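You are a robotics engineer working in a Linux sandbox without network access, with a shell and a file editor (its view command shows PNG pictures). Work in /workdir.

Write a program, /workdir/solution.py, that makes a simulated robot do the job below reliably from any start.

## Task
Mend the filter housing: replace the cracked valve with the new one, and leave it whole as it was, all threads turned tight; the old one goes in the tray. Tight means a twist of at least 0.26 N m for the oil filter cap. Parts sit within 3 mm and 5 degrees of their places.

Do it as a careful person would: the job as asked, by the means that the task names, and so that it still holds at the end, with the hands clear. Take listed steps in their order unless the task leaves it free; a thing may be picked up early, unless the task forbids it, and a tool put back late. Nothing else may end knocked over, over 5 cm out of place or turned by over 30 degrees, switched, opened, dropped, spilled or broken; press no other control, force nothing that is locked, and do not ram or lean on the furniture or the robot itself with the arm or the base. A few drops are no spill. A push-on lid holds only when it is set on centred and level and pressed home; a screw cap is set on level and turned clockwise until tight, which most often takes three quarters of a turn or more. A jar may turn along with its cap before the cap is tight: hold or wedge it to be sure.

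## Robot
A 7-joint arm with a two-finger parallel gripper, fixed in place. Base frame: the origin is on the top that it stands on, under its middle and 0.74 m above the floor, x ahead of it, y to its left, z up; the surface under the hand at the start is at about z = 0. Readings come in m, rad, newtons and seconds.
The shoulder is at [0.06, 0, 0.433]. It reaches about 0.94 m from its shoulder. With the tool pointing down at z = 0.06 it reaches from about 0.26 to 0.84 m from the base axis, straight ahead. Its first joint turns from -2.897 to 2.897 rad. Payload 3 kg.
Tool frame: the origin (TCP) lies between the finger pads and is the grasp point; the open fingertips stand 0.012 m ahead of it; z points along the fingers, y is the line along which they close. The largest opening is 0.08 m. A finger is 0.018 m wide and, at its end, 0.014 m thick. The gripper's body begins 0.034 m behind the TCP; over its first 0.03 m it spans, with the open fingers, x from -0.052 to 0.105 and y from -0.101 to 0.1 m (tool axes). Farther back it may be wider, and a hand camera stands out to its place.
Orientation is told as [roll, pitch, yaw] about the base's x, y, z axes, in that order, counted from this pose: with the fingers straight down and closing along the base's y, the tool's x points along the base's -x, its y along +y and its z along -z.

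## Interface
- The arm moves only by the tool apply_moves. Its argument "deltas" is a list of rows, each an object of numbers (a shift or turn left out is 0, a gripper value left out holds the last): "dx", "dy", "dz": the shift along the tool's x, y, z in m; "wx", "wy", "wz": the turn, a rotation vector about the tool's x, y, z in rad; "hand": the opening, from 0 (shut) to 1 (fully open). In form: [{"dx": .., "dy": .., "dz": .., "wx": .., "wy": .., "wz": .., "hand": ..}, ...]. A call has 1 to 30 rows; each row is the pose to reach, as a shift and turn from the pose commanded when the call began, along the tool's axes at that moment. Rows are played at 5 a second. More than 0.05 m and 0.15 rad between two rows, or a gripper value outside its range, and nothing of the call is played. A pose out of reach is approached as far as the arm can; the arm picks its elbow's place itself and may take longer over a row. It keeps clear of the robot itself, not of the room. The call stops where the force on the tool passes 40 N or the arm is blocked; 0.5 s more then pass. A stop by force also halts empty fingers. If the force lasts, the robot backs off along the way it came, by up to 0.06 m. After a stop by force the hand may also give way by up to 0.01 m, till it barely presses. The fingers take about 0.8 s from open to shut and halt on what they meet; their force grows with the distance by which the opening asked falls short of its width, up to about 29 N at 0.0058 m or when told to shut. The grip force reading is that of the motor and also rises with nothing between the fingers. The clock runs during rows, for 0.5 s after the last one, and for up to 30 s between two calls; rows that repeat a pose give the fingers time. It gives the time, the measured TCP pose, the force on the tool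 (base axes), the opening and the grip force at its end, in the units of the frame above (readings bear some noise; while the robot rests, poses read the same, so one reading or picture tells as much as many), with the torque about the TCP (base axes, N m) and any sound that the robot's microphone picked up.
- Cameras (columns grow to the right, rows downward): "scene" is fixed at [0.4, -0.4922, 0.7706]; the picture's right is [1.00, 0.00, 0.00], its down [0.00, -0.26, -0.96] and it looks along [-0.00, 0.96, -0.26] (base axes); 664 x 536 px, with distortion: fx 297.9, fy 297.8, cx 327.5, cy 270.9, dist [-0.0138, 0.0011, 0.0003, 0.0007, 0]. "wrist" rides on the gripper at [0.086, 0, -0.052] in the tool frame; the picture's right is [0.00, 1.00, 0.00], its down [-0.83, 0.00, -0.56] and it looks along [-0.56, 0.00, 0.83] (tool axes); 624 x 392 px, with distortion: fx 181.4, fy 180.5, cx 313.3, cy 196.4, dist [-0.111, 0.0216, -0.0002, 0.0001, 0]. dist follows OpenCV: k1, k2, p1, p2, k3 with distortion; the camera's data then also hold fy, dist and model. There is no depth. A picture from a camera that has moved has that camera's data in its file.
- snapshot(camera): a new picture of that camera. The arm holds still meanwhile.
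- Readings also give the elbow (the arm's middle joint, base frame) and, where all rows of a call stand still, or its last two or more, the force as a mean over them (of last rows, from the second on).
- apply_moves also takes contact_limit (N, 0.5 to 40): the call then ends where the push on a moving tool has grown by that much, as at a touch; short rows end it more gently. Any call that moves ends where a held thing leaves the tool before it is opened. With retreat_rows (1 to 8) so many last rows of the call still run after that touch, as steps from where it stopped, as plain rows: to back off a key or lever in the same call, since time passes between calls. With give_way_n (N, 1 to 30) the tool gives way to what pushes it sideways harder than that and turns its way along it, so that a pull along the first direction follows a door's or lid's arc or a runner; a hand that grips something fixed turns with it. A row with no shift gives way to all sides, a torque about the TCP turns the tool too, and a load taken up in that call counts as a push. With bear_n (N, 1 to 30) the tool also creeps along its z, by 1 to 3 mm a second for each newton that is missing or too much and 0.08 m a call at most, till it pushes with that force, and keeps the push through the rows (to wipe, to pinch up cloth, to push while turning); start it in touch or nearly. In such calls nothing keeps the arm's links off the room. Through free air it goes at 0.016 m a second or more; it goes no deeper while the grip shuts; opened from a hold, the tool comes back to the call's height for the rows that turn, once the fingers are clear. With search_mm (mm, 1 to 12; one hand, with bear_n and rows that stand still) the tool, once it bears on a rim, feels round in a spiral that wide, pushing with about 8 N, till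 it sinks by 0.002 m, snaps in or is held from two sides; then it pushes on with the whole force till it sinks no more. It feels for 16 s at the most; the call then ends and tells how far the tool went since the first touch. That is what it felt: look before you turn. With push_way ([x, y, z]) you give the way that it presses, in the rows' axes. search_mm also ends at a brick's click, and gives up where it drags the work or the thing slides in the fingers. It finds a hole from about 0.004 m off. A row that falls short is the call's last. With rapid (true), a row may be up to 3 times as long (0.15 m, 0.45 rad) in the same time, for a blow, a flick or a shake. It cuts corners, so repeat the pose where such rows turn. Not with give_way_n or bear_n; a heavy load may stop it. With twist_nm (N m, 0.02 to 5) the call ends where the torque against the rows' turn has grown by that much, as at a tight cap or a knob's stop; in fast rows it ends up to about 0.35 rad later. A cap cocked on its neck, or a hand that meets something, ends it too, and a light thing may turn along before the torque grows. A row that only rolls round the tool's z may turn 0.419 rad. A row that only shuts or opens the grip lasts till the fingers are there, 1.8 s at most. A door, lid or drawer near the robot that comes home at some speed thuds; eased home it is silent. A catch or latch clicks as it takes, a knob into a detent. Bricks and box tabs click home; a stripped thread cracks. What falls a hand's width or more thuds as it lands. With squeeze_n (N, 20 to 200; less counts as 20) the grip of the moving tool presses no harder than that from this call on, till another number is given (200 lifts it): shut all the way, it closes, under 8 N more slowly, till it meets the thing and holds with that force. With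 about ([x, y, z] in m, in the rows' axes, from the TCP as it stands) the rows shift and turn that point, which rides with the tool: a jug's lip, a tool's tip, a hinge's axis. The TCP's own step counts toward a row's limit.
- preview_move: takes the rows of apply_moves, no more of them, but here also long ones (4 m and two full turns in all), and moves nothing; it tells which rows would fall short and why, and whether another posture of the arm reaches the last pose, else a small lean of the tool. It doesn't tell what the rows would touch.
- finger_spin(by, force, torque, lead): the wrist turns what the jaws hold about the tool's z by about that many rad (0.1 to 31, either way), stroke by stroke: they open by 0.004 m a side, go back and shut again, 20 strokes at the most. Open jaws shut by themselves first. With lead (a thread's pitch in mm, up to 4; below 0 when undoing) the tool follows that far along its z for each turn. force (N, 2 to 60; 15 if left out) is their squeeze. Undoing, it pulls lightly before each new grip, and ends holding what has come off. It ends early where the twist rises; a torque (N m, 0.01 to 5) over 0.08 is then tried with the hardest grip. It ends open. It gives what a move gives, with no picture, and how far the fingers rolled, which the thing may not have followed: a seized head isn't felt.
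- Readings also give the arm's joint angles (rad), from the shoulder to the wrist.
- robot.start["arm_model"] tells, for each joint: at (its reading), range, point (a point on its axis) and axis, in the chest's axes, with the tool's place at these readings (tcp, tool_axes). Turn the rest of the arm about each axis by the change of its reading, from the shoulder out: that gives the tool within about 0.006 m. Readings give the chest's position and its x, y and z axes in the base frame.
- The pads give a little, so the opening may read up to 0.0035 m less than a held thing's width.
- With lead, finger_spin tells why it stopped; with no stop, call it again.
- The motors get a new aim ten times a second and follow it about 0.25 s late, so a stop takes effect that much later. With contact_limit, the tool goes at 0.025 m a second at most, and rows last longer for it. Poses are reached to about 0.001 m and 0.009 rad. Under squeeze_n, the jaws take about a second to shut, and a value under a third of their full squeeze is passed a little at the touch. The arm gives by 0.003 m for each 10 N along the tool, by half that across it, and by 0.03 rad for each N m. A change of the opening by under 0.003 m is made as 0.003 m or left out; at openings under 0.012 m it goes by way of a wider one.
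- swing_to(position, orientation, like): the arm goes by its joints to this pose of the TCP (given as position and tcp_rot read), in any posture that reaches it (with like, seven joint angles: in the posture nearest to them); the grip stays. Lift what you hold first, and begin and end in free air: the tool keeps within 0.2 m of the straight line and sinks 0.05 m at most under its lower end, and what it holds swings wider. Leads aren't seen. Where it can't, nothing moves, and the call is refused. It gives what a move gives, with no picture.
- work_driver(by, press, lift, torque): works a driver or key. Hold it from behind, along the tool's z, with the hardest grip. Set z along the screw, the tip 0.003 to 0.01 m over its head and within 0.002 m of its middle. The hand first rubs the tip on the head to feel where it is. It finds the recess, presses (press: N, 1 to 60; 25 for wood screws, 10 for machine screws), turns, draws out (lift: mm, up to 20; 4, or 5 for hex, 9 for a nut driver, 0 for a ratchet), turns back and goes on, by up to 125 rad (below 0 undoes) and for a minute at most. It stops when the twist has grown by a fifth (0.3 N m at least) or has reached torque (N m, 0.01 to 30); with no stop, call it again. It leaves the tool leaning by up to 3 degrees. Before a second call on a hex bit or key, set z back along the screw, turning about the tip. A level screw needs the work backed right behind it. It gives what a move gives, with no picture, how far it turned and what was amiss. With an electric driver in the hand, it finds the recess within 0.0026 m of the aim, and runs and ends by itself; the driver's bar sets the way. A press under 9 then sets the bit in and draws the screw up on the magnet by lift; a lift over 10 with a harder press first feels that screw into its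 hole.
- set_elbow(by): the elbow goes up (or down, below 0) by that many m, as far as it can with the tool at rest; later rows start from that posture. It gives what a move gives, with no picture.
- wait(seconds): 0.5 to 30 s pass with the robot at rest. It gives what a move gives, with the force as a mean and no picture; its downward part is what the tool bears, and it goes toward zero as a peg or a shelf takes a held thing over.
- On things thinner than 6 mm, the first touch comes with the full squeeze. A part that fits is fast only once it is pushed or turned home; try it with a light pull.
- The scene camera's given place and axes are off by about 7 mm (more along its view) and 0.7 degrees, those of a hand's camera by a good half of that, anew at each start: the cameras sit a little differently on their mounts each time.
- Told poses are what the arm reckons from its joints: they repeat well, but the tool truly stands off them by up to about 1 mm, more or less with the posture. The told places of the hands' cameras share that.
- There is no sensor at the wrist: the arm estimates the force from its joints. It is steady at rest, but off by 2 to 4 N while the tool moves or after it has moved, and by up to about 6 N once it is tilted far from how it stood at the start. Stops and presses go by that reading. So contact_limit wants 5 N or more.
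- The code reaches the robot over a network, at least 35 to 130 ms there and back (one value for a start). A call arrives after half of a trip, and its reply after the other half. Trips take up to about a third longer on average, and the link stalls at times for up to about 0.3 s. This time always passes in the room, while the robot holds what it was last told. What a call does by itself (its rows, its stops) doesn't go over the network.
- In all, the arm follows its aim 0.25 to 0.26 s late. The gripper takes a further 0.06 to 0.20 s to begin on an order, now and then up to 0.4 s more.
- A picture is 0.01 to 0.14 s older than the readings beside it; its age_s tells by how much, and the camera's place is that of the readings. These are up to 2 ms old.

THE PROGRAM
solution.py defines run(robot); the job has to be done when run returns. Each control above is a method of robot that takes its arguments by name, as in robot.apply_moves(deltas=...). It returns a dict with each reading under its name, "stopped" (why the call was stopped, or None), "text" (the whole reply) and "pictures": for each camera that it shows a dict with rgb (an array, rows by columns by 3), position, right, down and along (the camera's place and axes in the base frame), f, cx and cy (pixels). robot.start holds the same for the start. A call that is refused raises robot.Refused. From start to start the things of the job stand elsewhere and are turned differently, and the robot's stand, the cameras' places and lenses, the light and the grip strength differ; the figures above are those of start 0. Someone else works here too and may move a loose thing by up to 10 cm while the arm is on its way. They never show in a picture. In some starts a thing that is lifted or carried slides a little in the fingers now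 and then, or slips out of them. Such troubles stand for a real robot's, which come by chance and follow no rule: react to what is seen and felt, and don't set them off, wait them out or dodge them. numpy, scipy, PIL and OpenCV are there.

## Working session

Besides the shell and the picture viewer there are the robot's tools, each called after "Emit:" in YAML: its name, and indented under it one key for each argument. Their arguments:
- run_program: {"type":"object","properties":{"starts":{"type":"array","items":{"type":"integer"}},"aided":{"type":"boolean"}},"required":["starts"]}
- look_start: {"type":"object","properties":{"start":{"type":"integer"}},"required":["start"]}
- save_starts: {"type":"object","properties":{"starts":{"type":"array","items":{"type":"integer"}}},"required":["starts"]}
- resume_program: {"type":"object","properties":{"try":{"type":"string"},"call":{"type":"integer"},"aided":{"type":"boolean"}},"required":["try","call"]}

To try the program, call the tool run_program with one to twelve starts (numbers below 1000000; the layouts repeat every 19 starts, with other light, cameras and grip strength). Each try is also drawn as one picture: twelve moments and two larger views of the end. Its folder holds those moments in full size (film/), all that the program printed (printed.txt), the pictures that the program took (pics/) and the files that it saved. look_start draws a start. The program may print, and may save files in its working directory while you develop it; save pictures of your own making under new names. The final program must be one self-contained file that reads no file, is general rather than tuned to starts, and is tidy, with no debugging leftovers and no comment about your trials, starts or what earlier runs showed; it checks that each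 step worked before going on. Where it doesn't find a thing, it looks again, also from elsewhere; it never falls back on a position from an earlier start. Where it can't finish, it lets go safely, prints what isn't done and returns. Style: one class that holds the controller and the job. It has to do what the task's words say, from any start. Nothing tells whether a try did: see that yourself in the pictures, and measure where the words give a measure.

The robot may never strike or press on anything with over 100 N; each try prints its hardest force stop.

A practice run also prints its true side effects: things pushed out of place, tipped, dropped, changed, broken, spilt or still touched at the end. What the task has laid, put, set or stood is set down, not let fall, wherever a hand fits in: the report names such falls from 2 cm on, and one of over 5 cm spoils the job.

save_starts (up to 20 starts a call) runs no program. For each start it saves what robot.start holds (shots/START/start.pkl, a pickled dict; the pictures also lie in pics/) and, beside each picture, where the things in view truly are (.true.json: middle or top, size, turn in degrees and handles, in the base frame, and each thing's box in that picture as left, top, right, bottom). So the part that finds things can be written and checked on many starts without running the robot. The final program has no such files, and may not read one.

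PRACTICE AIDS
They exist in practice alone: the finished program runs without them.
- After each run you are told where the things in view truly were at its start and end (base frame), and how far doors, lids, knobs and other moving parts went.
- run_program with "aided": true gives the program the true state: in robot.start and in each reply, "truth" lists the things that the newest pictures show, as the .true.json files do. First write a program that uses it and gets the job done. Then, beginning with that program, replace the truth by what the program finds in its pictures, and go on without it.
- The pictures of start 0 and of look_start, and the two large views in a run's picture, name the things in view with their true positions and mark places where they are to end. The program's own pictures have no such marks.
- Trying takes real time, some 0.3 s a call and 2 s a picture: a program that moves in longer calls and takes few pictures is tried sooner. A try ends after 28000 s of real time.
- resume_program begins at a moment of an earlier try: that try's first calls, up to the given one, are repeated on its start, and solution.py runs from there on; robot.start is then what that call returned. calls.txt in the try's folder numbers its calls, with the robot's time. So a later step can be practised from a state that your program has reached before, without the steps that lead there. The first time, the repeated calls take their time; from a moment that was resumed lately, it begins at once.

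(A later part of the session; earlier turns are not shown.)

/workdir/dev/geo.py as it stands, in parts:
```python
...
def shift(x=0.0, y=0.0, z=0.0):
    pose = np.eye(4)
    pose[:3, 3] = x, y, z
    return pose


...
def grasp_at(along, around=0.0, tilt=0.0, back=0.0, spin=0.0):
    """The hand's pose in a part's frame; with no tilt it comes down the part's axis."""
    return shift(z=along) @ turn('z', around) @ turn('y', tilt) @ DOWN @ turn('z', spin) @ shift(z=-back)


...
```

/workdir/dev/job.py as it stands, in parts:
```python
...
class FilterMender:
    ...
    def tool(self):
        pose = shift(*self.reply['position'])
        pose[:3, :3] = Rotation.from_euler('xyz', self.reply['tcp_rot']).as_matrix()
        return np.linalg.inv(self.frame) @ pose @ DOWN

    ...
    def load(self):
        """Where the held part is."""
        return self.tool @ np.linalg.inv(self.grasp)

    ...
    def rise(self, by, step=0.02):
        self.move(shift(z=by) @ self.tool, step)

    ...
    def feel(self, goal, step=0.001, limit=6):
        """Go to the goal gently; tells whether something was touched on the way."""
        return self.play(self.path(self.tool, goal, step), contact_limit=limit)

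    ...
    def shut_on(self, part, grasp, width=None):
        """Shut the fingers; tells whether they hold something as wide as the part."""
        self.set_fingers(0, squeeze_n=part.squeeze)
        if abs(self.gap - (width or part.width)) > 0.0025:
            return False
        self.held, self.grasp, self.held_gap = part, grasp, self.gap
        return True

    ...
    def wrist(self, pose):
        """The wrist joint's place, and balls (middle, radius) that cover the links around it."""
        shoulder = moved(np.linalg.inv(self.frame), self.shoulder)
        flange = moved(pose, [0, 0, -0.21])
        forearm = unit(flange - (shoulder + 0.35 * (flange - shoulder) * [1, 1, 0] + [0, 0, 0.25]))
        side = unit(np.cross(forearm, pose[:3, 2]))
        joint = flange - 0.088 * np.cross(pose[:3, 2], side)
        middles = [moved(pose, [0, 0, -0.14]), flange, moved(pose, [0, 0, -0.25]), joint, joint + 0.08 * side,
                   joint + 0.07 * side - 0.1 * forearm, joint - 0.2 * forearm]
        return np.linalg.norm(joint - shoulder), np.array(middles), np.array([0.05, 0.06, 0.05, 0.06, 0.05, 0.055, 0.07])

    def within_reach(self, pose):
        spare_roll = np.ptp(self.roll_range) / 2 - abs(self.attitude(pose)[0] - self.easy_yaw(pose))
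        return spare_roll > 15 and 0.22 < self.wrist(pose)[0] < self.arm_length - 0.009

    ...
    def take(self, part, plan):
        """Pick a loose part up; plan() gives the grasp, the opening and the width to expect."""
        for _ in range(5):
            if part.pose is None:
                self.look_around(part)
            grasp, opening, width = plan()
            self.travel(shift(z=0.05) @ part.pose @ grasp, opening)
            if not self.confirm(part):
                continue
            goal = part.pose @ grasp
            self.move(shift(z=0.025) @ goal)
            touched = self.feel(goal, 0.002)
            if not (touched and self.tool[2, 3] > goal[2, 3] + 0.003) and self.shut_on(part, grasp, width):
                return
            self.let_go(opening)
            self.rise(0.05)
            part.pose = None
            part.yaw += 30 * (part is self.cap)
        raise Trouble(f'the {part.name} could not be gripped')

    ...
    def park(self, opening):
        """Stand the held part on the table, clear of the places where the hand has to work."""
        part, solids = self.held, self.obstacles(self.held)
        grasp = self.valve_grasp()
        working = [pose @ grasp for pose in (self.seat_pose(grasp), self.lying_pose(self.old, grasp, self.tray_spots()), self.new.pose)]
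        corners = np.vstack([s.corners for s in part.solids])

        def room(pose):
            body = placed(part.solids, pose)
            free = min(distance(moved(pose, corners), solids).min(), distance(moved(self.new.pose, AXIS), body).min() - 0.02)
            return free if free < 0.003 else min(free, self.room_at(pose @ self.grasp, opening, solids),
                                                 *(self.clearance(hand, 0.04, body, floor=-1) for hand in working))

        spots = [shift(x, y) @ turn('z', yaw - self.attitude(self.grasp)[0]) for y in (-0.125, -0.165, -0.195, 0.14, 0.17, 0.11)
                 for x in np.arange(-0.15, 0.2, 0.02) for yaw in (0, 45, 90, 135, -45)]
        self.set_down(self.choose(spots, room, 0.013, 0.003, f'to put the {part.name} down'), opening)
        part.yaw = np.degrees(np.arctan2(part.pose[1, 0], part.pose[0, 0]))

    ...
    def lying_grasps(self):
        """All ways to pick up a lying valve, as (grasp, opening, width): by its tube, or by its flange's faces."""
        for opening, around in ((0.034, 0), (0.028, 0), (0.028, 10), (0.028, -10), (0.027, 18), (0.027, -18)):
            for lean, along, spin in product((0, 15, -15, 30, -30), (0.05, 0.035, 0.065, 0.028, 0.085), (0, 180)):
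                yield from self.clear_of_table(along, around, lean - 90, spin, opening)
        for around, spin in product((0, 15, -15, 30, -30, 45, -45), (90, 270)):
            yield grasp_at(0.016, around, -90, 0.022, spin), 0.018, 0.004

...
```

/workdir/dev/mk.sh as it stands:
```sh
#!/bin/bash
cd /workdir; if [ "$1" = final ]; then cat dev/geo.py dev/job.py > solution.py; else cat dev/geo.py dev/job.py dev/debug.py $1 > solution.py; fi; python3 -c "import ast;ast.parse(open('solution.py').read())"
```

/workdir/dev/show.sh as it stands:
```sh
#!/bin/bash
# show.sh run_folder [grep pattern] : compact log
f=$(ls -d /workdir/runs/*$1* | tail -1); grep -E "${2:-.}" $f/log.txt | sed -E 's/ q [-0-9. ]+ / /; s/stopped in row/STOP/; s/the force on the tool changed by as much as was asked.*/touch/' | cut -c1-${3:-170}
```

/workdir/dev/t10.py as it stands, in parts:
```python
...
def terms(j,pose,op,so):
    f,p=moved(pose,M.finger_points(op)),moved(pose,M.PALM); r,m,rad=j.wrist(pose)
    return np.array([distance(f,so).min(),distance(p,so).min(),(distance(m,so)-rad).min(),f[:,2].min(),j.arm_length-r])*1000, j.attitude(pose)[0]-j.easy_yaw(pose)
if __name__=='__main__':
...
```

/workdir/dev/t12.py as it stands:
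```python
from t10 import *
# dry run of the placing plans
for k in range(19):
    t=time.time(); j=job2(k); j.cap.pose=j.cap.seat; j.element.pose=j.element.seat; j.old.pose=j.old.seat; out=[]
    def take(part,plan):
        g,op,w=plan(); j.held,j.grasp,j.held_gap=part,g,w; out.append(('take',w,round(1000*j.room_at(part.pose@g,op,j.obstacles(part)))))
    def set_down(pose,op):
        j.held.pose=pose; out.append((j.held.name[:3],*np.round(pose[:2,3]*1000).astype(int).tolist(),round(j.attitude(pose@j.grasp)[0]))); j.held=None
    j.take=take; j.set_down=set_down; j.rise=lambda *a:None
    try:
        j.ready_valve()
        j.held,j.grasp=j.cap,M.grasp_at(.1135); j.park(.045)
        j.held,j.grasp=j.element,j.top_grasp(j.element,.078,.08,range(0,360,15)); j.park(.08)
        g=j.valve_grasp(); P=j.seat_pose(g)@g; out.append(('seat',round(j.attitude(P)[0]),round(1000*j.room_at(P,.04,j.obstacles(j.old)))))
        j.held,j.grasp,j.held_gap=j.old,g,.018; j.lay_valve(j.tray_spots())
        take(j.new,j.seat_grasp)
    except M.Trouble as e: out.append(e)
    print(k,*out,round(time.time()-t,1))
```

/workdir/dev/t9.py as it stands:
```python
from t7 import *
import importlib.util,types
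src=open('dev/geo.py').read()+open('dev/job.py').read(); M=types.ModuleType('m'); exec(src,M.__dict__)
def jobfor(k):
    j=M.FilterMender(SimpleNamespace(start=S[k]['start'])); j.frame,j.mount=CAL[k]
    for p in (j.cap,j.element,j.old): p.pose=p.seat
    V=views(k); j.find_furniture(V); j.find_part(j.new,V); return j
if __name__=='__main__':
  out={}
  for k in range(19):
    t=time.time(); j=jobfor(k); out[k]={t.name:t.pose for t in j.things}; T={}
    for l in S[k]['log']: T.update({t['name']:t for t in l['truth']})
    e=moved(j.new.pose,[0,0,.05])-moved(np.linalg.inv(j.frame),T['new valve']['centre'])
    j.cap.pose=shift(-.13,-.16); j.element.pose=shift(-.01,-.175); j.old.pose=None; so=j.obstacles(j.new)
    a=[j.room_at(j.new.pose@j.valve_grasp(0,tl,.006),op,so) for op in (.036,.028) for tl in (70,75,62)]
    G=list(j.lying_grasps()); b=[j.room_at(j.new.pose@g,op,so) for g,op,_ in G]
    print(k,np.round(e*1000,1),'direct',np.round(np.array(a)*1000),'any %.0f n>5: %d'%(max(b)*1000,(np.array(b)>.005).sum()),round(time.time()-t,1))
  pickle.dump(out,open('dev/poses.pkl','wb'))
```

View /workdir/runs/021_start2/film.png

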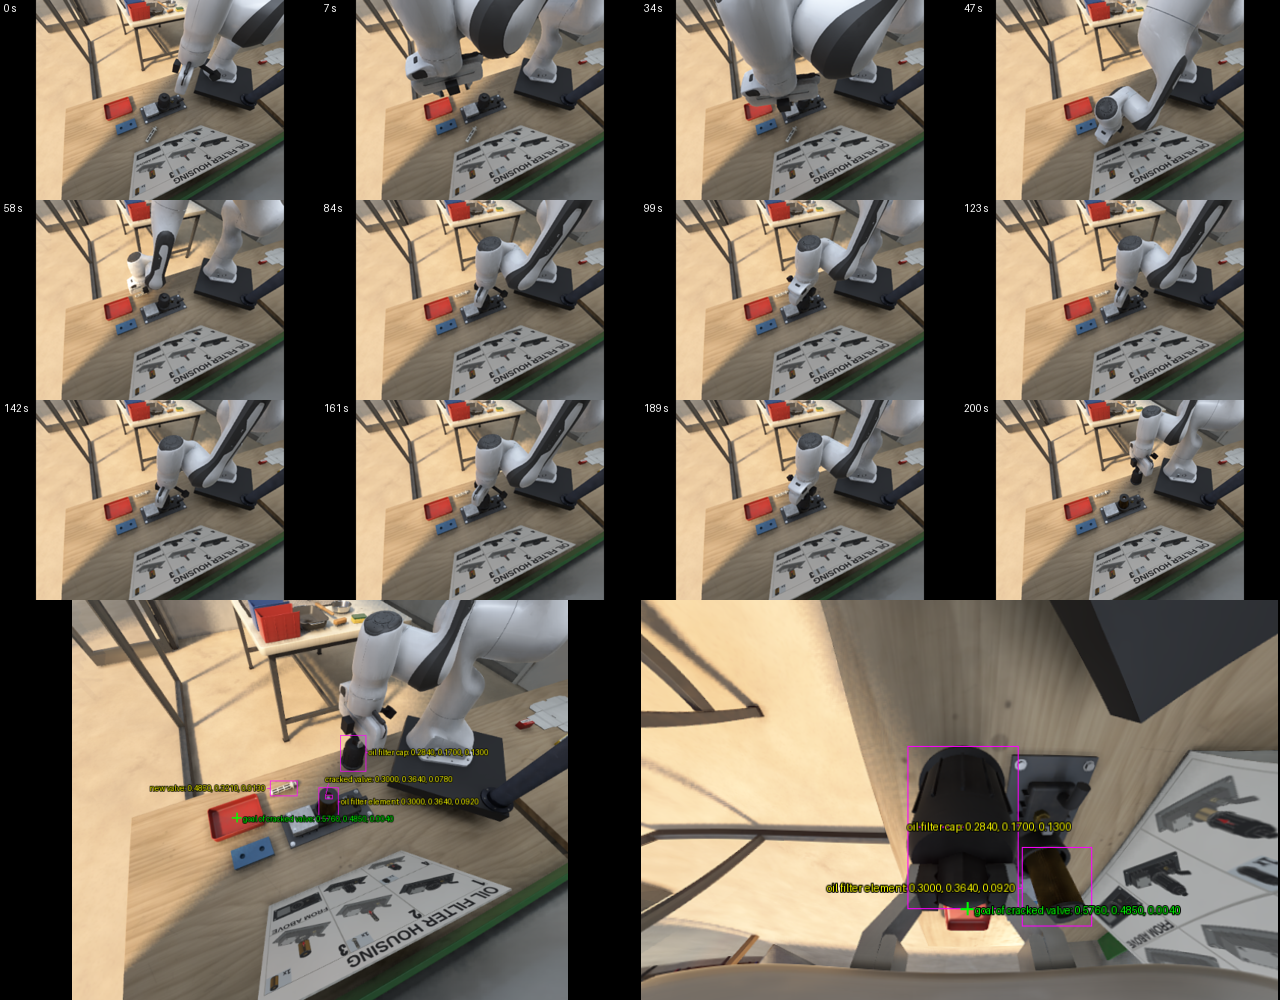

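```bash
cd /workdir && ls runs/021_start2/pics | tail -4; ls runs/020_start2/film | tail -4; python3 - <<'E'
import cv2,glob,pickle,numpy as np
P=pickle.load(open('/workdir/runs/021_start2/pics.pkl','rb')); a=P[-1]['pic']['rgb'][:,:,::-1]
f=sorted(glob.glob('/workdir/runs/020_start2/film/*'))
print(f[-3:])
b=cv2.imread([x for x in f if 'wrist' in x][-1]) if any('wrist' in x for x in f) else a
print(b.shape)
A=cv2.resize(a[60:260,200:440],None,fx=3,fy=3,interpolation=cv2.INTER_CUBIC); h,w=b.shape[:2]
B=cv2.resize(b[int(h*.1):int(h*.7),int(w*.35):int(w*.65)],(480,600),interpolation=cv2.INTER_CUBIC)
cv2.imwrite('/workdir/tmp/s.png',np.hstack([A,B]))
E
```

```text
015_wrist.json
015_wrist.png
020_wrist.json
020_wrist.png
08_136s.png
09_153s.png
10_182s.png
11_196s.png
['/workdir/runs/020_start2/film/09_153s.png', '/workdir/runs/020_start2/film/10_182s.png', '/workdir/runs/020_start2/film/11_196s.png']
(392, 624, 3)
```

View /workdir/tmp/s.png

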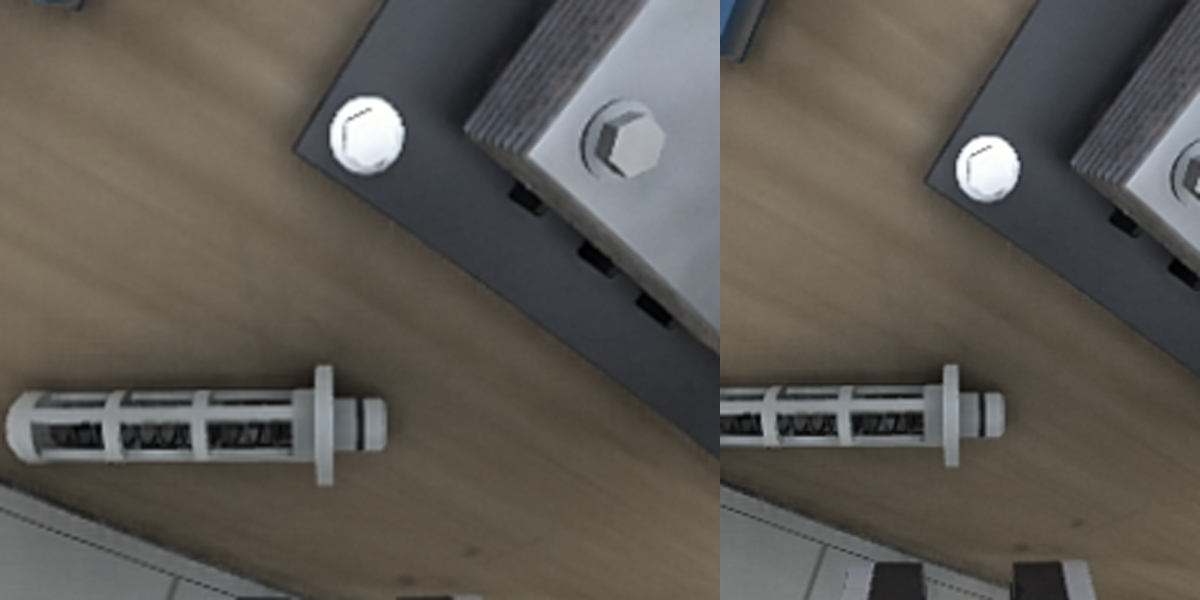

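```bash
cd /workdir && python3 - <<'E'
s=open('dev/job.py').read()
s=s.replace("return np.linalg.norm(joint - shoulder), np.array(middles)","return joint - shoulder, np.array(middles)")
s=s.replace("        return spare_roll > 15 and 0.22 < self.wrist(pose)[0] < self.arm_length - 0.009",
"        out = self.wrist(pose)[0]\n        return spare_roll > 15 and np.hypot(*out[:2]) > 0.225 and np.linalg.norm(out) < self.arm_length - 0.009")
s=s.replace('''for y in (-0.125, -0.165, -0.195, 0.14, 0.17, 0.11)
                 for x in np.arange(-0.15, 0.2, 0.02)''','''for y in (-0.125, -0.165, -0.195, 0.14, 0.17, 0.11, 0.06, 0.02)
                 for x in np.arange(-0.15, 0.38, 0.02)''')
s=s.replace('''            touched = self.feel(goal, 0.002)
            if not (touched and self.tool[2, 3] > goal[2, 3] + 0.003) and self.shut_on(part, grasp, width):
                return
''','''            by_flange = width is not None and width < 0.01
            if self.feel(shift(z=0.004) @ goal, 0.002) or self.feel(goal @ shift(z=0.004 * by_flange)):
                self.rise(0.0012)
            if self.tool[2, 3] < goal[2, 3] + 0.003 and self.shut_on(part, grasp, width):
                return
''')
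s=s.replace("grasp_at(0.016, around, -90, 0.022, spin)","grasp_at(0.016, around, -90, 0.023, spin)")
open('dev/job.py','w').write(s)
s=open('dev/t10.py').read(); s=s.replace("j.arm_length-r]","j.arm_length-np.linalg.norm(r)]"); open('dev/t10.py','w').write(s)
E
python3 dev/t12.py; dev/mk.sh
```

```text
0 ('take', 0.018, 13) ('new', 50, -160, 0) ('cap', -150, 140, 0) ('ele', -70, -195, 0) ('seat', 90, 19) ('old', 330, -110, 180) ('take', 0.018, 14) 1.3
1 ('take', 0.018, 10) ('new', 100, -110, 90) ('cap', -150, -125, 0) ('ele', -70, -165, 135) ('seat', 90, 18) ('old', 330, -110, 180) ('take', 0.018, 28) 1.0
2 ('take', 0.004, 14) ('new', 50, -160, 90) ('cap', -110, -165, 0) ('ele', -150, 140, 45) ('seat', 90, 19) ('old', 330, -110, 180) ('take', 0.018, 14) 1.1
3 ('take', 0.018, 7) ('new', 30, -160, 180) ('cap', -150, -125, 0) ('ele', -70, -165, 135) ('seat', 90, 18) ('old', 330, -110, 180) ('take', 0.018, 14) 0.8
4 ('take', 0.018, 18) ('new', 90, -160, 0) ('cap', 30, 140, 135) ('ele', 130, 140, 135) ('seat', 90, 19) ('old', 330, -110, 180) ('take', 0.018, 18) 1.1
5 ('take', 0.018, 14) ('new', 50, -160, 0) ('cap', -150, -125, 0) ('ele', -70, -165, 135) ('seat', 90, 18) ('old', 330, -110, 180) ('take', 0.018, 14) 0.7
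6 ('take', 0.004, 12) ('new', 50, -160, -90) ('cap', -70, -165, 0) ('ele', 370, 60, 0) ('seat', 105, 11) ('old', 330, -110, 180) ('take', 0.018, 14) 2.0
7 ('take', 0.004, 26) ('new', 50, -160, 90) ('cap', -110, -165, 0) ('ele', -150, 110, 45) ('seat', 90, 19) ('old', 330, -110, 180) ('take', 0.018, 14) 1.3
8 ('take', 0.004, 19) ('new', 50, -160, -90) ('cap', -150, -125, 0) ('ele', -70, -165, 135) ('seat', 90, 18) ('old', 330, -110, 180) ('take', 0.018, 14) 0.7
9 ('take', 0.004, 20) ('new', 50, -160, 90) ('cap', -150, -125, 0) ('ele', -70, -165, 135) ('seat', 90, 18) ('old', 330, -110, 180) ('take', 0.018, 14) 0.8
10 ('take', 0.018, 20) ('new', 50, -160, 0) ('cap', -150, -125, 0) ('ele', -70, -165, 135) ('seat', 90, 18) ('old', 330, -110, 180) ('take', 0.018, 14) 0.5
11 ('take', 0.018, 18) ('new', 50, -160, 0) ('cap', -150, -125, 0) ('ele', -70, -165, 135) ('seat', 90, 18) ('old', 330, -110, 180) ('take', 0.018, 14) 0.4
12 ('take', 0.018, 3) ('new', 50, -160, 180) ('cap', -150, -125, 0) ('ele', -70, -165, 135) ('seat', 90, 18) ('old', 330, -110, 180) ('take', 0.018, 14) 0.6
13 ('take', 0.018, 13) ('new', 50, -160, 180) ('cap', -130, -165, 0) ('ele', 330, 110, 45) ('seat', 90, 19) ('old', 330, -110, 180) ('take', 0.018, 14) 0.9
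14 ('take', 0.004, -2) ('new', 50, -160, -90) ('cap', -150, -125, 0) ('ele', -70, -165, 135) ('seat', 90, 18) ('old', 330, -110, 180) ('take', 0.018, 14) 0.7
15 ('take', 0.018, 5) ('new', 100, -110, 90) ('cap', -110, -165, 0) ('ele', -150, 110, 45) ('seat', 90, 19) ('old', 330, -110, 180) ('take', 0.018, 28) 1.0
16 ('take', 0.018, 14) ('new', 50, -160, 0) ('cap', -150, -125, 0) ('ele', -70, -165, 135) ('seat', 90, 18) ('old', 330, -110, 180) ('take', 0.018, 14) 0.7
17 ('take', 0.004, 15) ('new', 50, -160, -90) ('cap', -150, -125, 0) ('ele', -70, -165, 135) ('seat', 90, 18) ('old', 330, -110, 180) ('take', 0.018, 14) 0.6
18 ('take', 0.018, 13) ('new', 50, -160, 0) ('cap', -150, -125, 0) ('ele', -70, -165, 135) ('seat', 90, 18) ('old', 330, -110, 180) ('take', 0.018, 14) 0.7
```

Emit:
run_program:
  starts: [2]
  aided: true

```text
start 2: the program ran to its end; ended at 482 s after 228 calls; force stops 1, the hardest at 43 N; side effects: none; picture: runs/022_start2/film.png
truly, at the start (base frame, m): new valve middle [0.303, 0.553, 0.013], turned 11.0 degrees; oil filter cap middle [0.3, 0.364, 0.106], turned 45.0 degrees; scrap tray top [0.576, 0.485, 0.004], turned 45.0 degrees; leaflet middle [0.131, 0.602, 0.133], turned 44.0 degrees; valve holder middle [0.463, 0.569, 0.01], turned 45.0 degrees
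truly, at the end (base frame, m): oil filter element middle [0.3, 0.364, 0.107], turned -1.0 degrees; new valve middle [0.3, 0.364, 0.078], turned -33.0 degrees; oil filter cap middle [0.34, 0.168, 0.058], turned 105.0 degrees; cracked valve middle [0.579, 0.48, 0.018], turned 135.0 degrees; scrap tray top [0.576, 0.485, 0.004], turned 45.0 degrees; tray middle [0.576, 0.485, 0.014], turned 45.0 degrees; valve holder middle [0.463, 0.569, 0.01], turned 45.0 degrees
Traceback (most recent call last):
  File "solution.py", line 955, in run
    self.fit_cap()
    ~~~~~~~~~~~~^^
  File "solution.py", line 927, in fit_cap
    self.take(cap, lambda: (self.top_grasp(cap, self.HEX_GRIP, 0.045, range(0, 360, 60)), 0.045, None))
    ~~~~~~~~~^^^^^^^^^^^^^^^^^^^^^^^^^^^^^^^^^^^^^^^^^^^^^^^^^^^^^^^^^^^^^^^^^^^^^^^^^^^^^^^^^^^^^^^^^^
  File "solution.py", line 734, in take
    raise Trouble(f'the {part.name} could not be gripped')
<run_path>.Trouble: the cap could not be gripped
calls 228 sim 482.3 cpu 50
```

```bash
cd /workdir && dev/show.sh 022_start2 | sed -n '16,24p'; dev/show.sh 022_start2 | sed -n '116,260p' | grep -v -E "set_fingers<let_go|travel|snapshot" | cut -c1-200
```

```text
15 move<travel<take t40 p 108.9 112.7 89.1 F -1 0 -1 Tz-0.06 gap18.1 
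16 snapshot picture<confirm<take
   FOUND new valve 134.3 132.6 13.1 err -1.0 1.1 0.1 tilt 95/94
17 move<take<ready_valve t42 p 108.3 113.7 63.1 F -1 -2 0 Tz-0.09 gap18.1 
18 feel<take<ready_valve t45 p 108.7 114.1 43.1 F -2 -1 -1 Tz0.01 gap18.1 
19 feel<take<ready_valve t47 p 108.2 114.2 37.9 F -1 -1 -0 Tz0.02 gap18.1 STOP 9: touch
20 move<rise<take t48 p 108.2 114.3 39.1 F -2 -1 -1 Tz0.11 gap18.1 
21 set_fingers<shut_on<take t49 p 108.2 114.3 39.0 F -2 -1 -1 Tz0.11 gap2.7 
22 set_fingers<shut_on<take t50 p 108.2 114.3 39.0 F -2 -1 -1 Tz0.11 gap2.7 
114 feel<set_down<park t233 p -150.1 139.1 83.8 F -1 0 -0 Tz-0.05 gap54.0 
115 feel<set_down<park t235 p -150.1 139.8 77.9 F -2 -0 -0 Tz-0.02 gap54.0 STOP 9: touch
118 move<rise<set_down t238 p -150.2 139.9 117.4 F -0 -2 -2 Tz0.02 gap80.0 
121 feel<remove_valve<run t249 p 0.4 -4.4 114.5 F -0 -1 1 Tz0.02 gap39.9 
122 set_fingers<shut_on<remove_valve t250 p 0.4 -4.4 114.6 F -0 -1 1 Tz0.00 gap18.1 
123 set_fingers<shut_on<remove_valve t251 p 0.4 -4.4 114.6 F -0 -1 1 Tz0.01 gap18.1 
124 move<rise<remove_valve t253 p -0.3 -4.5 132.5 F -0 -2 -0 Tz-0.04 gap18.1 heard: pop
125 move<rise<remove_valve t254 p -0.2 -4.6 162.7 F -1 -2 -1 Tz-0.13 gap18.1 
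129 feel<set_down<lay_valve t265 p 243.3 -109.8 24.4 F -0 -1 2 Tz-0.10 gap18.1 
130 feel<set_down<lay_valve t267 p 243.3 -109.5 19.3 F -1 -1 2 Tz-0.17 gap18.1 STOP 9: touch
133 move<rise<set_down t270 p 242.8 -109.9 59.0 F 0 -0 -1 Tz-0.23 gap32.1 
   FOUND new valve 100.6 -161.2 13.1 err 0.0 -0.7 0.1 tilt 95/94
138 move<take<fit_valve t279 p 137.8 -161.4 40.9 F -3 -1 0 Tz-0.01 gap36.1 
139 feel<take<fit_valve t282 p 138.1 -161.2 19.1 F -2 -1 1 Tz0.12 gap36.1 
140 feel<take<fit_valve t283 p 138.4 -161.0 16.1 F -1 -1 1 Tz0.14 gap36.1 
141 set_fingers<shut_on<take t284 p 138.3 -161.1 16.1 F -1 -1 1 Tz0.16 gap18.1 
142 set_fingers<shut_on<take t285 p 138.4 -161.0 16.1 F -1 -1 1 Tz0.15 gap18.1 
143 move<rise<fit_valve t286 p 137.6 -161.0 56.0 F -2 -0 -1 Tz-0.11 gap18.1 
   HOLD (array([-0.00029057,  0.00658719,  0.0172431 ]), np.float64(0.48717948717948717)) err 0.3 0.1 0.5 tilt 95.1/94
   HOLD (array([6.12820523e-05, 5.12623517e-03, 2.75383200e-03]), np.float64(0.3333333333333333)) err 0.2 -0.5 0.5 tilt 0.1/1
149 feel<fit_valve<run t298 p -0.1 -5.8 135.4 F 0 -2 0 Tz0.15 gap18.1 
150 feel<fit_valve<run t302 p 0.5 -6.1 123.8 F 1 -1 -3 Tz0.16 gap18.1 STOP 15: touch
151 press<fit_valve<run t304 p 1.0 -6.1 116.1 F -3 -2 18 Tz0.03 gap18.1 heard: snap
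154 move<rise<fit_valve t307 p 0.2 -4.9 149.4 F -1 -0 0 Tz0.04 gap40.1 
157 set_fingers<probe<fit_valve t312 p 0.3 0.4 158.9 F -0 -2 -1 Tz-0.19 gap0.0 
158 set_fingers<probe<fit_valve t313 p 0.3 0.4 158.9 F -0 -2 -1 Tz-0.19 gap0.0 
159 feel<probe<fit_valve t315 p 0.4 -0.6 143.4 F -1 -2 0 Tz0.07 gap0.0 
160 feel<probe<fit_valve t317 p -0.4 0.9 140.7 F -1 -2 -0 Tz-0.01 gap0.0 STOP 5: touch
161 move<rise<probe t318 p -0.2 0.3 160.9 F -1 -1 -2 Tz0.03 gap0.0 
   PROBE 128.7 expected 128.0
   FOUND element -150.6 139.5 46.0 err -0.2 -0.5 0.0 tilt 0/0
165 move<take<fit_element t323 p -150.2 139.2 103.0 F 0 -0 -0 Tz-0.05 gap80.0 
166 feel<take<fit_element t326 p -150.7 139.3 82.2 F 1 0 0 Tz0.04 gap80.0 
167 feel<take<fit_element t327 p -150.8 139.7 77.8 F 0 -0 1 Tz-0.11 gap80.0 
168 set_fingers<shut_on<take t330 p -150.8 139.7 77.8 F 0 -0 1 Tz-0.11 gap52.1 
169 set_fingers<shut_on<take t330 p -150.8 139.7 77.8 F 0 -0 1 Tz-0.11 gap52.1 
173 feel<fit_element<run t338 p -0.3 -0.2 209.6 F -0 -2 -3 Tz0.13 gap52.1 
174 feel<fit_element<run t340 p 0.1 -0.1 201.9 F -0 -2 -1 Tz-0.06 gap52.1 STOP 11: touch
175 press<fit_element<run t350 p -0.1 -0.0 152.7 F -1 -0 12 Tz-0.05 gap52.1 the tool went since the first touch: [-0.0002, -0.0005, -0.0495]
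176 press<fit_element<run t353 p -0.2 -0.5 138.4 F -2 -1 15 Tz0.06 gap52.1 
179 move<rise<fit_element t356 p -1.6 -0.8 173.6 F -1 -1 -2 Tz-0.06 gap80.0 
182 set_fingers<probe<fit_element t359 p -0.1 -0.2 167.9 F -1 -1 -1 Tz0.03 gap0.0 
183 set_fingers<probe<fit_element t360 p -0.1 -0.2 167.9 F -1 -1 -1 Tz0.04 gap0.0 
184 feel<probe<fit_element t361 p 0.0 -0.0 165.4 F -1 -1 0 Tz-0.01 gap0.0 STOP 3: touch
185 move<rise<probe t362 p 0.1 -0.4 185.0 F -1 -1 -1 Tz-0.02 gap0.0 
   PROBE 153.4 expected 138.0
   NOT FOUND cap -111 -167 58
   FOUND cap -111.0 -166.9 58.0 err -0.1 -0.1 -0.0 tilt 0/0
   NOT FOUND cap -111 -167 58
   FOUND cap -111.9 -167.3 58.0 err -1.0 -0.5 -0.0 tilt 0/0
   NOT FOUND cap -111 -167 58
   FOUND cap -112.3 -167.7 58.0 err -1.4 -0.9 -0.0 tilt 0/0
   NOT FOUND cap -111 -167 58
   FOUND cap -111.9 -167.5 58.0 err -1.1 -0.7 -0.0 tilt 0/0
   NOT FOUND cap -111 -167 58
Traceback (most recent call last):
  File "solution.py", line 1008, in run
    try: job.run()
         ~~~~~~~^^
  File "solution.py", line 955, in run
    self.fit_cap()
    ~~~~~~~~~~~~^^
  File "solution.py", line 927, in fit_cap
    self.take(cap, lambda: (self.top_grasp(cap, self.HEX_GRIP, 0.045, range(0, 360, 60)), 0.045, None))
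    ~~~~~~~~~^^^^^^^^^^^^^^^^^^^^^^^^^^^^^^^^^^^^^^^^^^^^^^^^^^^^^^^^^^^^^^^^^^^^^^^^^^^^^^^^^^^^^^^^^^
  File "solution.py", line 734, in take
    raise Trouble(f'the {part.name} could not be gripped')
<run_path>.Trouble: the cap could not be gripped
```

View /workdir/runs/022_start2/film.png

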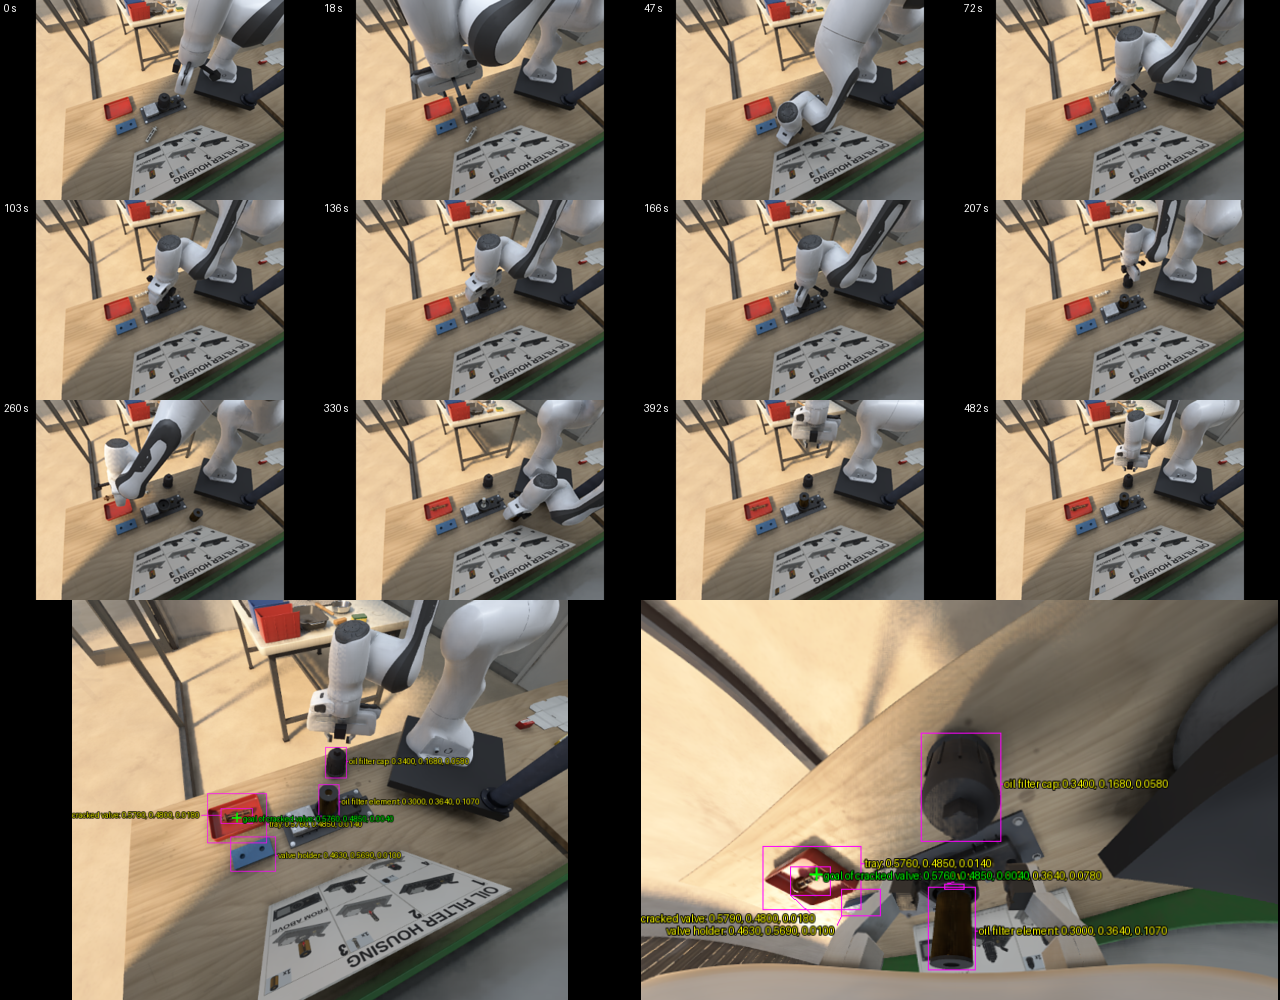

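```bash
cd /workdir && grep -n "passed its limit" runs/022_start2/log.txt | cut -c1-330; grep -B3 -A3 "passed its limit" runs/022_start2/log.txt | cut -c1-130; grep -E "^(175|151) " runs/022_start2/log.txt | cut -c1-400; tail -3 runs/022_start2/calls.txt | cut -c1-300
```

```text
69:67 unscrew_cap<remove_cap<run t138 p 3.5 -5.8 167.7 F -2 -1 1 Tz0.00 gap23.5 q 0.9 0.3 0.1 2.6 -0.1 0.3 -1.8 stopped in row 2: the force on the tool passed its limit at 43 N (the readi
64 set_fingers<shut_on<unscrew_cap t131 p -3.3 6.1 166.1 F 1 0 1 Tz0.09 gap23.5 q 1.5 0.3 -0.4 2.6 0.4 0.3 1.0 
65 screw<unscrew_cap<remove_cap t136 p 1.9 -6.5 167.6 F 15 -35 -4 Tz0.00 gap23.5 q 0.9 0.3 0.1 2.6 -0.1 0.3 -1.6 
66 screw<unscrew_cap<remove_cap t137 p 3.4 -5.7 167.7 F 19 -33 -5 Tz-0.14 gap23.5 q 0.9 0.3 0.1 2.6 -0.1 0.3 -1.8 
67 unscrew_cap<remove_cap<run t138 p 3.5 -5.8 167.7 F -2 -1 1 Tz0.00 gap23.5 q 0.9 0.3 0.1 2.6 -0.1 0.3 -1.8 stopped in row 2: the
68 unscrew_cap<remove_cap<run t139 p 3.6 -5.8 167.6 F -4 -1 8 Tz0.02 gap23.5 q 0.9 0.3 0.1 2.6 -0.1 0.3 -1.8 
69 set_fingers<let_go<unscrew_cap t140 p 3.5 -5.8 167.5 F -2 -0 -0 Tz-0.06 gap44.5 q 0.9 0.3 0.1 2.6 -0.1 0.3 -1.8 
70 set_fingers<let_go<unscrew_cap t141 p 3.5 -5.8 167.6 F -2 -0 -0 Tz-0.06 gap44.5 q 0.9 0.3 0.1 2.6 -0.1 0.3 -1.8 
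151 press<fit_valve<run t304 p 1.0 -6.1 116.1 F -3 -2 18 Tz0.03 gap18.1 q 1.2 0.8 -0.6 2.2 1.6 1.6 -3.0  heard: snap
175 press<fit_element<run t350 p -0.1 -0.0 152.7 F -1 -0 12 Tz-0.05 gap52.1 q 2.9 -0.7 -2.1 2.5 -1.2 0.7 -0.0  the tool went since the first touch: [-0.0002, -0.0005, -0.0495]
226 479.6 s apply_moves
227 482.3 s apply_moves
228 482.4 s snapshot
```

```bash
cd /workdir && dev/show.sh 022_start2 | sed -n '34,68p' | cut -c1-110
```

```text
32 move<travel<unscrew_cap t67 p 68.5 -159.0 191.3 F -1 0 -2 Tz-0.20 gap16.8 
33 move<travel<unscrew_cap t72 p 1.1 -0.9 190.9 F -1 -2 0 Tz0.01 gap44.7 
34 move<unscrew_cap<remove_cap t73 p -0.4 0.7 161.2 F -1 -1 -0 Tz-0.18 gap44.7 
35 set_fingers<shut_on<unscrew_cap t74 p -0.3 0.8 161.3 F -0 -1 -0 Tz-0.19 gap23.5 
36 set_fingers<shut_on<unscrew_cap t75 p -0.3 0.8 161.3 F 0 -0 0 Tz-0.20 gap23.5 
37 screw<unscrew_cap<remove_cap t80 p 0.2 -1.0 162.5 F 1 -5 -2 Tz-0.30 gap23.5 
38 screw<unscrew_cap<remove_cap t82 p 0.6 -0.8 162.7 F 0 -4 -0 Tz-0.17 gap23.5 
39 set_fingers<let_go<unscrew_cap t83 p 0.7 -0.9 162.7 F -1 0 -0 Tz-0.12 gap44.5 
40 set_fingers<let_go<unscrew_cap t84 p 0.6 -1.0 162.7 F -1 0 -0 Tz-0.11 gap44.5 
41 move<unscrew_cap<remove_cap t89 p -0.9 1.7 163.4 F -2 -3 -1 Tz-0.09 gap44.5 
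42 move<unscrew_cap<remove_cap t90 p -0.9 1.3 163.2 F -1 -2 -0 Tz-0.14 gap44.5 
43 set_fingers<shut_on<unscrew_cap t92 p -0.6 1.4 163.2 F -1 -1 -0 Tz-0.11 gap23.5 
44 set_fingers<shut_on<unscrew_cap t92 p -0.6 1.4 163.2 F -0 -1 -0 Tz-0.12 gap23.5 
45 screw<unscrew_cap<remove_cap t98 p 0.6 -1.5 164.8 F 2 -10 -2 Tz-0.06 gap23.5 
46 screw<unscrew_cap<remove_cap t99 p 0.9 -1.4 165.0 F 5 -9 -1 Tz-0.08 gap23.5 
47 unscrew_cap<remove_cap<run t100 p 0.9 -1.4 165.0 F 8 -9 -9 Tz-0.08 gap23.5 
48 unscrew_cap<remove_cap<run t101 p 0.9 -1.4 165.0 F 5 -9 -1 Tz-0.07 gap23.5 
49 set_fingers<let_go<unscrew_cap t102 p 1.1 -1.5 164.9 F -1 -1 1 Tz-0.10 gap44.5 
50 set_fingers<let_go<unscrew_cap t103 p 1.0 -1.5 164.9 F -1 -0 1 Tz-0.09 gap44.5 
51 move<unscrew_cap<remove_cap t108 p -1.9 3.1 164.5 F 0 -2 -0 Tz0.01 gap44.5 
52 move<unscrew_cap<remove_cap t110 p -1.8 2.9 164.4 F 0 -2 1 Tz0.00 gap44.5 
53 set_fingers<shut_on<unscrew_cap t111 p -1.5 3.0 164.4 F 1 -1 1 Tz0.04 gap23.5 
54 set_fingers<shut_on<unscrew_cap t112 p -1.5 3.0 164.4 F 2 -1 1 Tz0.01 gap23.5 
55 screw<unscrew_cap<remove_cap t117 p 1.0 -3.3 165.9 F 7 -18 -2 Tz0.02 gap23.5 
56 screw<unscrew_cap<remove_cap t118 p 1.8 -3.0 166.1 F 8 -16 -3 Tz-0.16 gap23.5 
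57 unscrew_cap<remove_cap<run t119 p 1.8 -3.0 166.1 F 13 -17 -12 Tz-0.15 gap23.5 
58 unscrew_cap<remove_cap<run t120 p 1.8 -3.0 166.1 F 10 -17 -3 Tz-0.03 gap23.5 
59 set_fingers<let_go<unscrew_cap t122 p 1.9 -3.1 166.0 F -1 -0 -0 Tz-0.01 gap44.5 
60 set_fingers<let_go<unscrew_cap t122 p 1.9 -3.1 166.0 F -1 -0 -0 Tz-0.01 gap44.5 
61 move<unscrew_cap<remove_cap t128 p -4.3 5.7 166.1 F -1 -1 0 Tz0.02 gap44.5 
62 move<unscrew_cap<remove_cap t129 p -3.8 5.8 166.2 F -1 -0 1 Tz0.12 gap44.5 
63 set_fingers<shut_on<unscrew_cap t130 p -3.3 6.1 166.1 F -0 -0 1 Tz0.06 gap23.5 
64 set_fingers<shut_on<unscrew_cap t131 p -3.3 6.1 166.1 F 1 0 1 Tz0.09 gap23.5 
65 screw<unscrew_cap<remove_cap t136 p 1.9 -6.5 167.6 F 15 -35 -4 Tz0.00 gap23.5 
66 screw<unscrew_cap<remove_cap t137 p 3.4 -5.7 167.7 F 19 -33 -5 Tz-0.14 gap23.5 
```

```bash
cd /workdir && grep -E "travel|look" runs/022_start2/log.txt | grep -v snap | sed -E 's/ F .* q / q /; s/ t[0-9]+ p//; s/move<travel<//' | sed -n '1,42p' | cut -c1-100; grep -E "^15[1-4] " runs/022_start2/log.txt | cut -c1-90
```

```text
13 take 115.0 92.1 310.2 q 1.3 0.2 -0.2 2.1 0.1 0.9 -1.1 
14 take 109.4 113.7 310.4 q 1.2 0.3 -0.1 2.0 -0.0 0.9 -1.8 
15 take 108.9 112.7 89.1 q 1.2 0.7 -0.1 2.0 0.0 0.5 -1.8 
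24 set_down 108.5 114.1 144.5 q 1.2 0.6 -0.1 2.1 0.0 0.6 -1.8 
25 set_down 68.8 -159.8 143.2 q 0.9 0.5 -0.2 2.3 0.2 0.5 -1.8 
26 set_down 67.6 -159.9 59.4 q 0.8 0.7 -0.1 2.2 0.3 0.3 -1.9 
32 unscrew_cap 68.5 -159.0 191.3 q 0.9 0.3 -0.3 2.3 0.1 0.6 -1.8 
33 unscrew_cap 1.1 -0.9 190.9 q 1.7 0.2 -0.6 2.6 0.4 0.4 1.0 
99 set_down -109.2 -165.3 266.0 q 0.4 -0.4 0.1 2.9 0.1 0.6 -0.3 
100 set_down -109.3 -164.8 133.7 q 0.5 0.2 0.0 2.9 -0.2 0.0 -0.1 
106 remove_element -110.2 -165.2 163.2 q 0.4 0.1 0.1 2.9 -0.1 0.1 -0.2 
107 remove_element 0.3 0.2 163.9 q 0.6 0.3 0.4 2.6 -0.4 0.3 -0.6 
112 set_down -150.0 140.3 219.9 q 0.7 -0.1 0.8 2.9 0.2 0.4 -0.3 
113 set_down -149.4 140.6 98.4 q 1.1 0.4 0.1 2.7 -1.0 0.1 0.7 
119 remove_valve -149.8 140.3 154.8 q 0.8 0.2 0.5 2.8 -0.6 0.2 0.3 
120 remove_valve -0.1 -5.1 155.3 q 1.2 0.7 -0.7 2.3 1.5 1.6 -2.9 
126 set_down 223.9 -100.7 162.4 q 1.3 0.8 -0.5 1.9 0.9 0.3 -3.6 
127 set_down 243.4 -109.6 162.4 q 0.9 0.7 -0.1 2.0 0.6 0.1 -3.6 
128 set_down 243.5 -109.7 37.9 q 0.8 1.0 0.1 1.8 0.3 -0.1 -3.5 
134 take 243.4 -110.2 66.3 q 0.7 0.9 0.0 1.9 0.1 -0.1 -3.3 
135 take 146.3 -155.7 65.4 q 1.5 1.2 -0.9 1.6 0.8 1.2 -0.8 
136 take 137.6 -159.9 65.6 q 1.4 1.2 -0.9 1.6 0.9 1.3 -0.6 
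145 fit_valve 138.1 -161.0 160.0 q 1.5 1.1 -1.0 1.7 0.8 1.4 -0.6 
146 fit_valve 10.8 -18.6 160.1 q 1.3 0.6 -0.7 2.4 1.6 1.5 -2.9 
147 fit_valve -0.3 -6.3 159.6 q 1.2 0.7 -0.6 2.3 1.5 1.6 -2.9 
155 probe -0.1 -5.6 157.6 q 1.2 0.7 -0.6 2.3 1.5 1.6 -2.9 
156 probe 0.4 0.4 158.9 q 2.1 0.5 -0.9 2.5 1.0 0.5 -1.6 
162 take -150.2 140.1 160.6 q 2.5 0.3 -0.9 2.8 0.9 0.3 -1.5 
163 take -149.6 139.8 127.8 q 2.4 0.4 -0.6 2.7 1.1 0.3 -1.7 
170 fit_element -151.0 139.3 233.5 q 2.5 -0.3 -1.1 2.8 -0.5 0.5 -0.5 
171 fit_element 0.3 -0.2 231.4 q 2.8 -0.2 -1.9 2.6 -0.4 0.5 -0.6 
172 fit_element 0.7 0.9 218.2 q 2.9 -0.3 -2.0 2.6 -0.6 0.5 -0.4 
180 probe -0.3 0.1 173.6 q 2.7 -0.9 -1.9 2.5 -1.3 0.8 0.0 
181 probe -0.1 -0.0 167.9 q 2.7 -0.9 -1.9 2.5 -1.3 0.8 0.0 
186 take -110.4 -164.6 184.1 q 1.9 -0.8 -1.7 2.8 -1.4 0.8 -0.4 
187 take -109.4 -164.6 164.2 q 2.0 -0.7 -1.8 2.8 -1.4 0.7 -0.3 
189 picture_from -109.9 -164.9 330.6 q 1.6 -1.1 -1.1 2.8 -1.0 1.3 -0.5 
190 picture_from 140.5 40.3 329.4 q 1.8 0.3 -0.8 2.0 0.3 0.9 -1.6 
192 picture_from 140.4 21.2 329.7 q 2.2 0.6 -1.3 2.0 0.7 1.0 1.0 
193 picture_from 140.6 19.3 329.8 q 2.2 0.7 -1.3 2.0 0.7 1.1 1.3 
194 picture_from 139.3 19.8 320.1 q 2.2 0.7 -1.3 2.0 0.8 1.0 1.3 
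196 take -110.8 -166.5 321.2 q 1.6 -1.0 -1.1 2.8 -1.0 1.2 -0.6 
151 press<fit_valve<run t304 p 1.0 -6.1 116.1 F -3 -2 18 Tz0.03 gap18.1 q 1.2 0.8 -0.6 2.2
152 set_fingers<let_go<fit_valve t305 p 1.0 -6.1 116.0 F -0 -1 1 Tz0.03 gap40.1 q 1.2 0.8 
153 set_fingers<let_go<fit_valve t306 p 1.0 -6.1 116.0 F -0 -1 1 Tz0.02 gap40.1 q 1.2 0.8 
154 move<rise<fit_valve t307 p 0.2 -4.9 149.4 F -1 -0 0 Tz0.04 gap40.1 q 1.2 0.7 -0.6 2.3 
```

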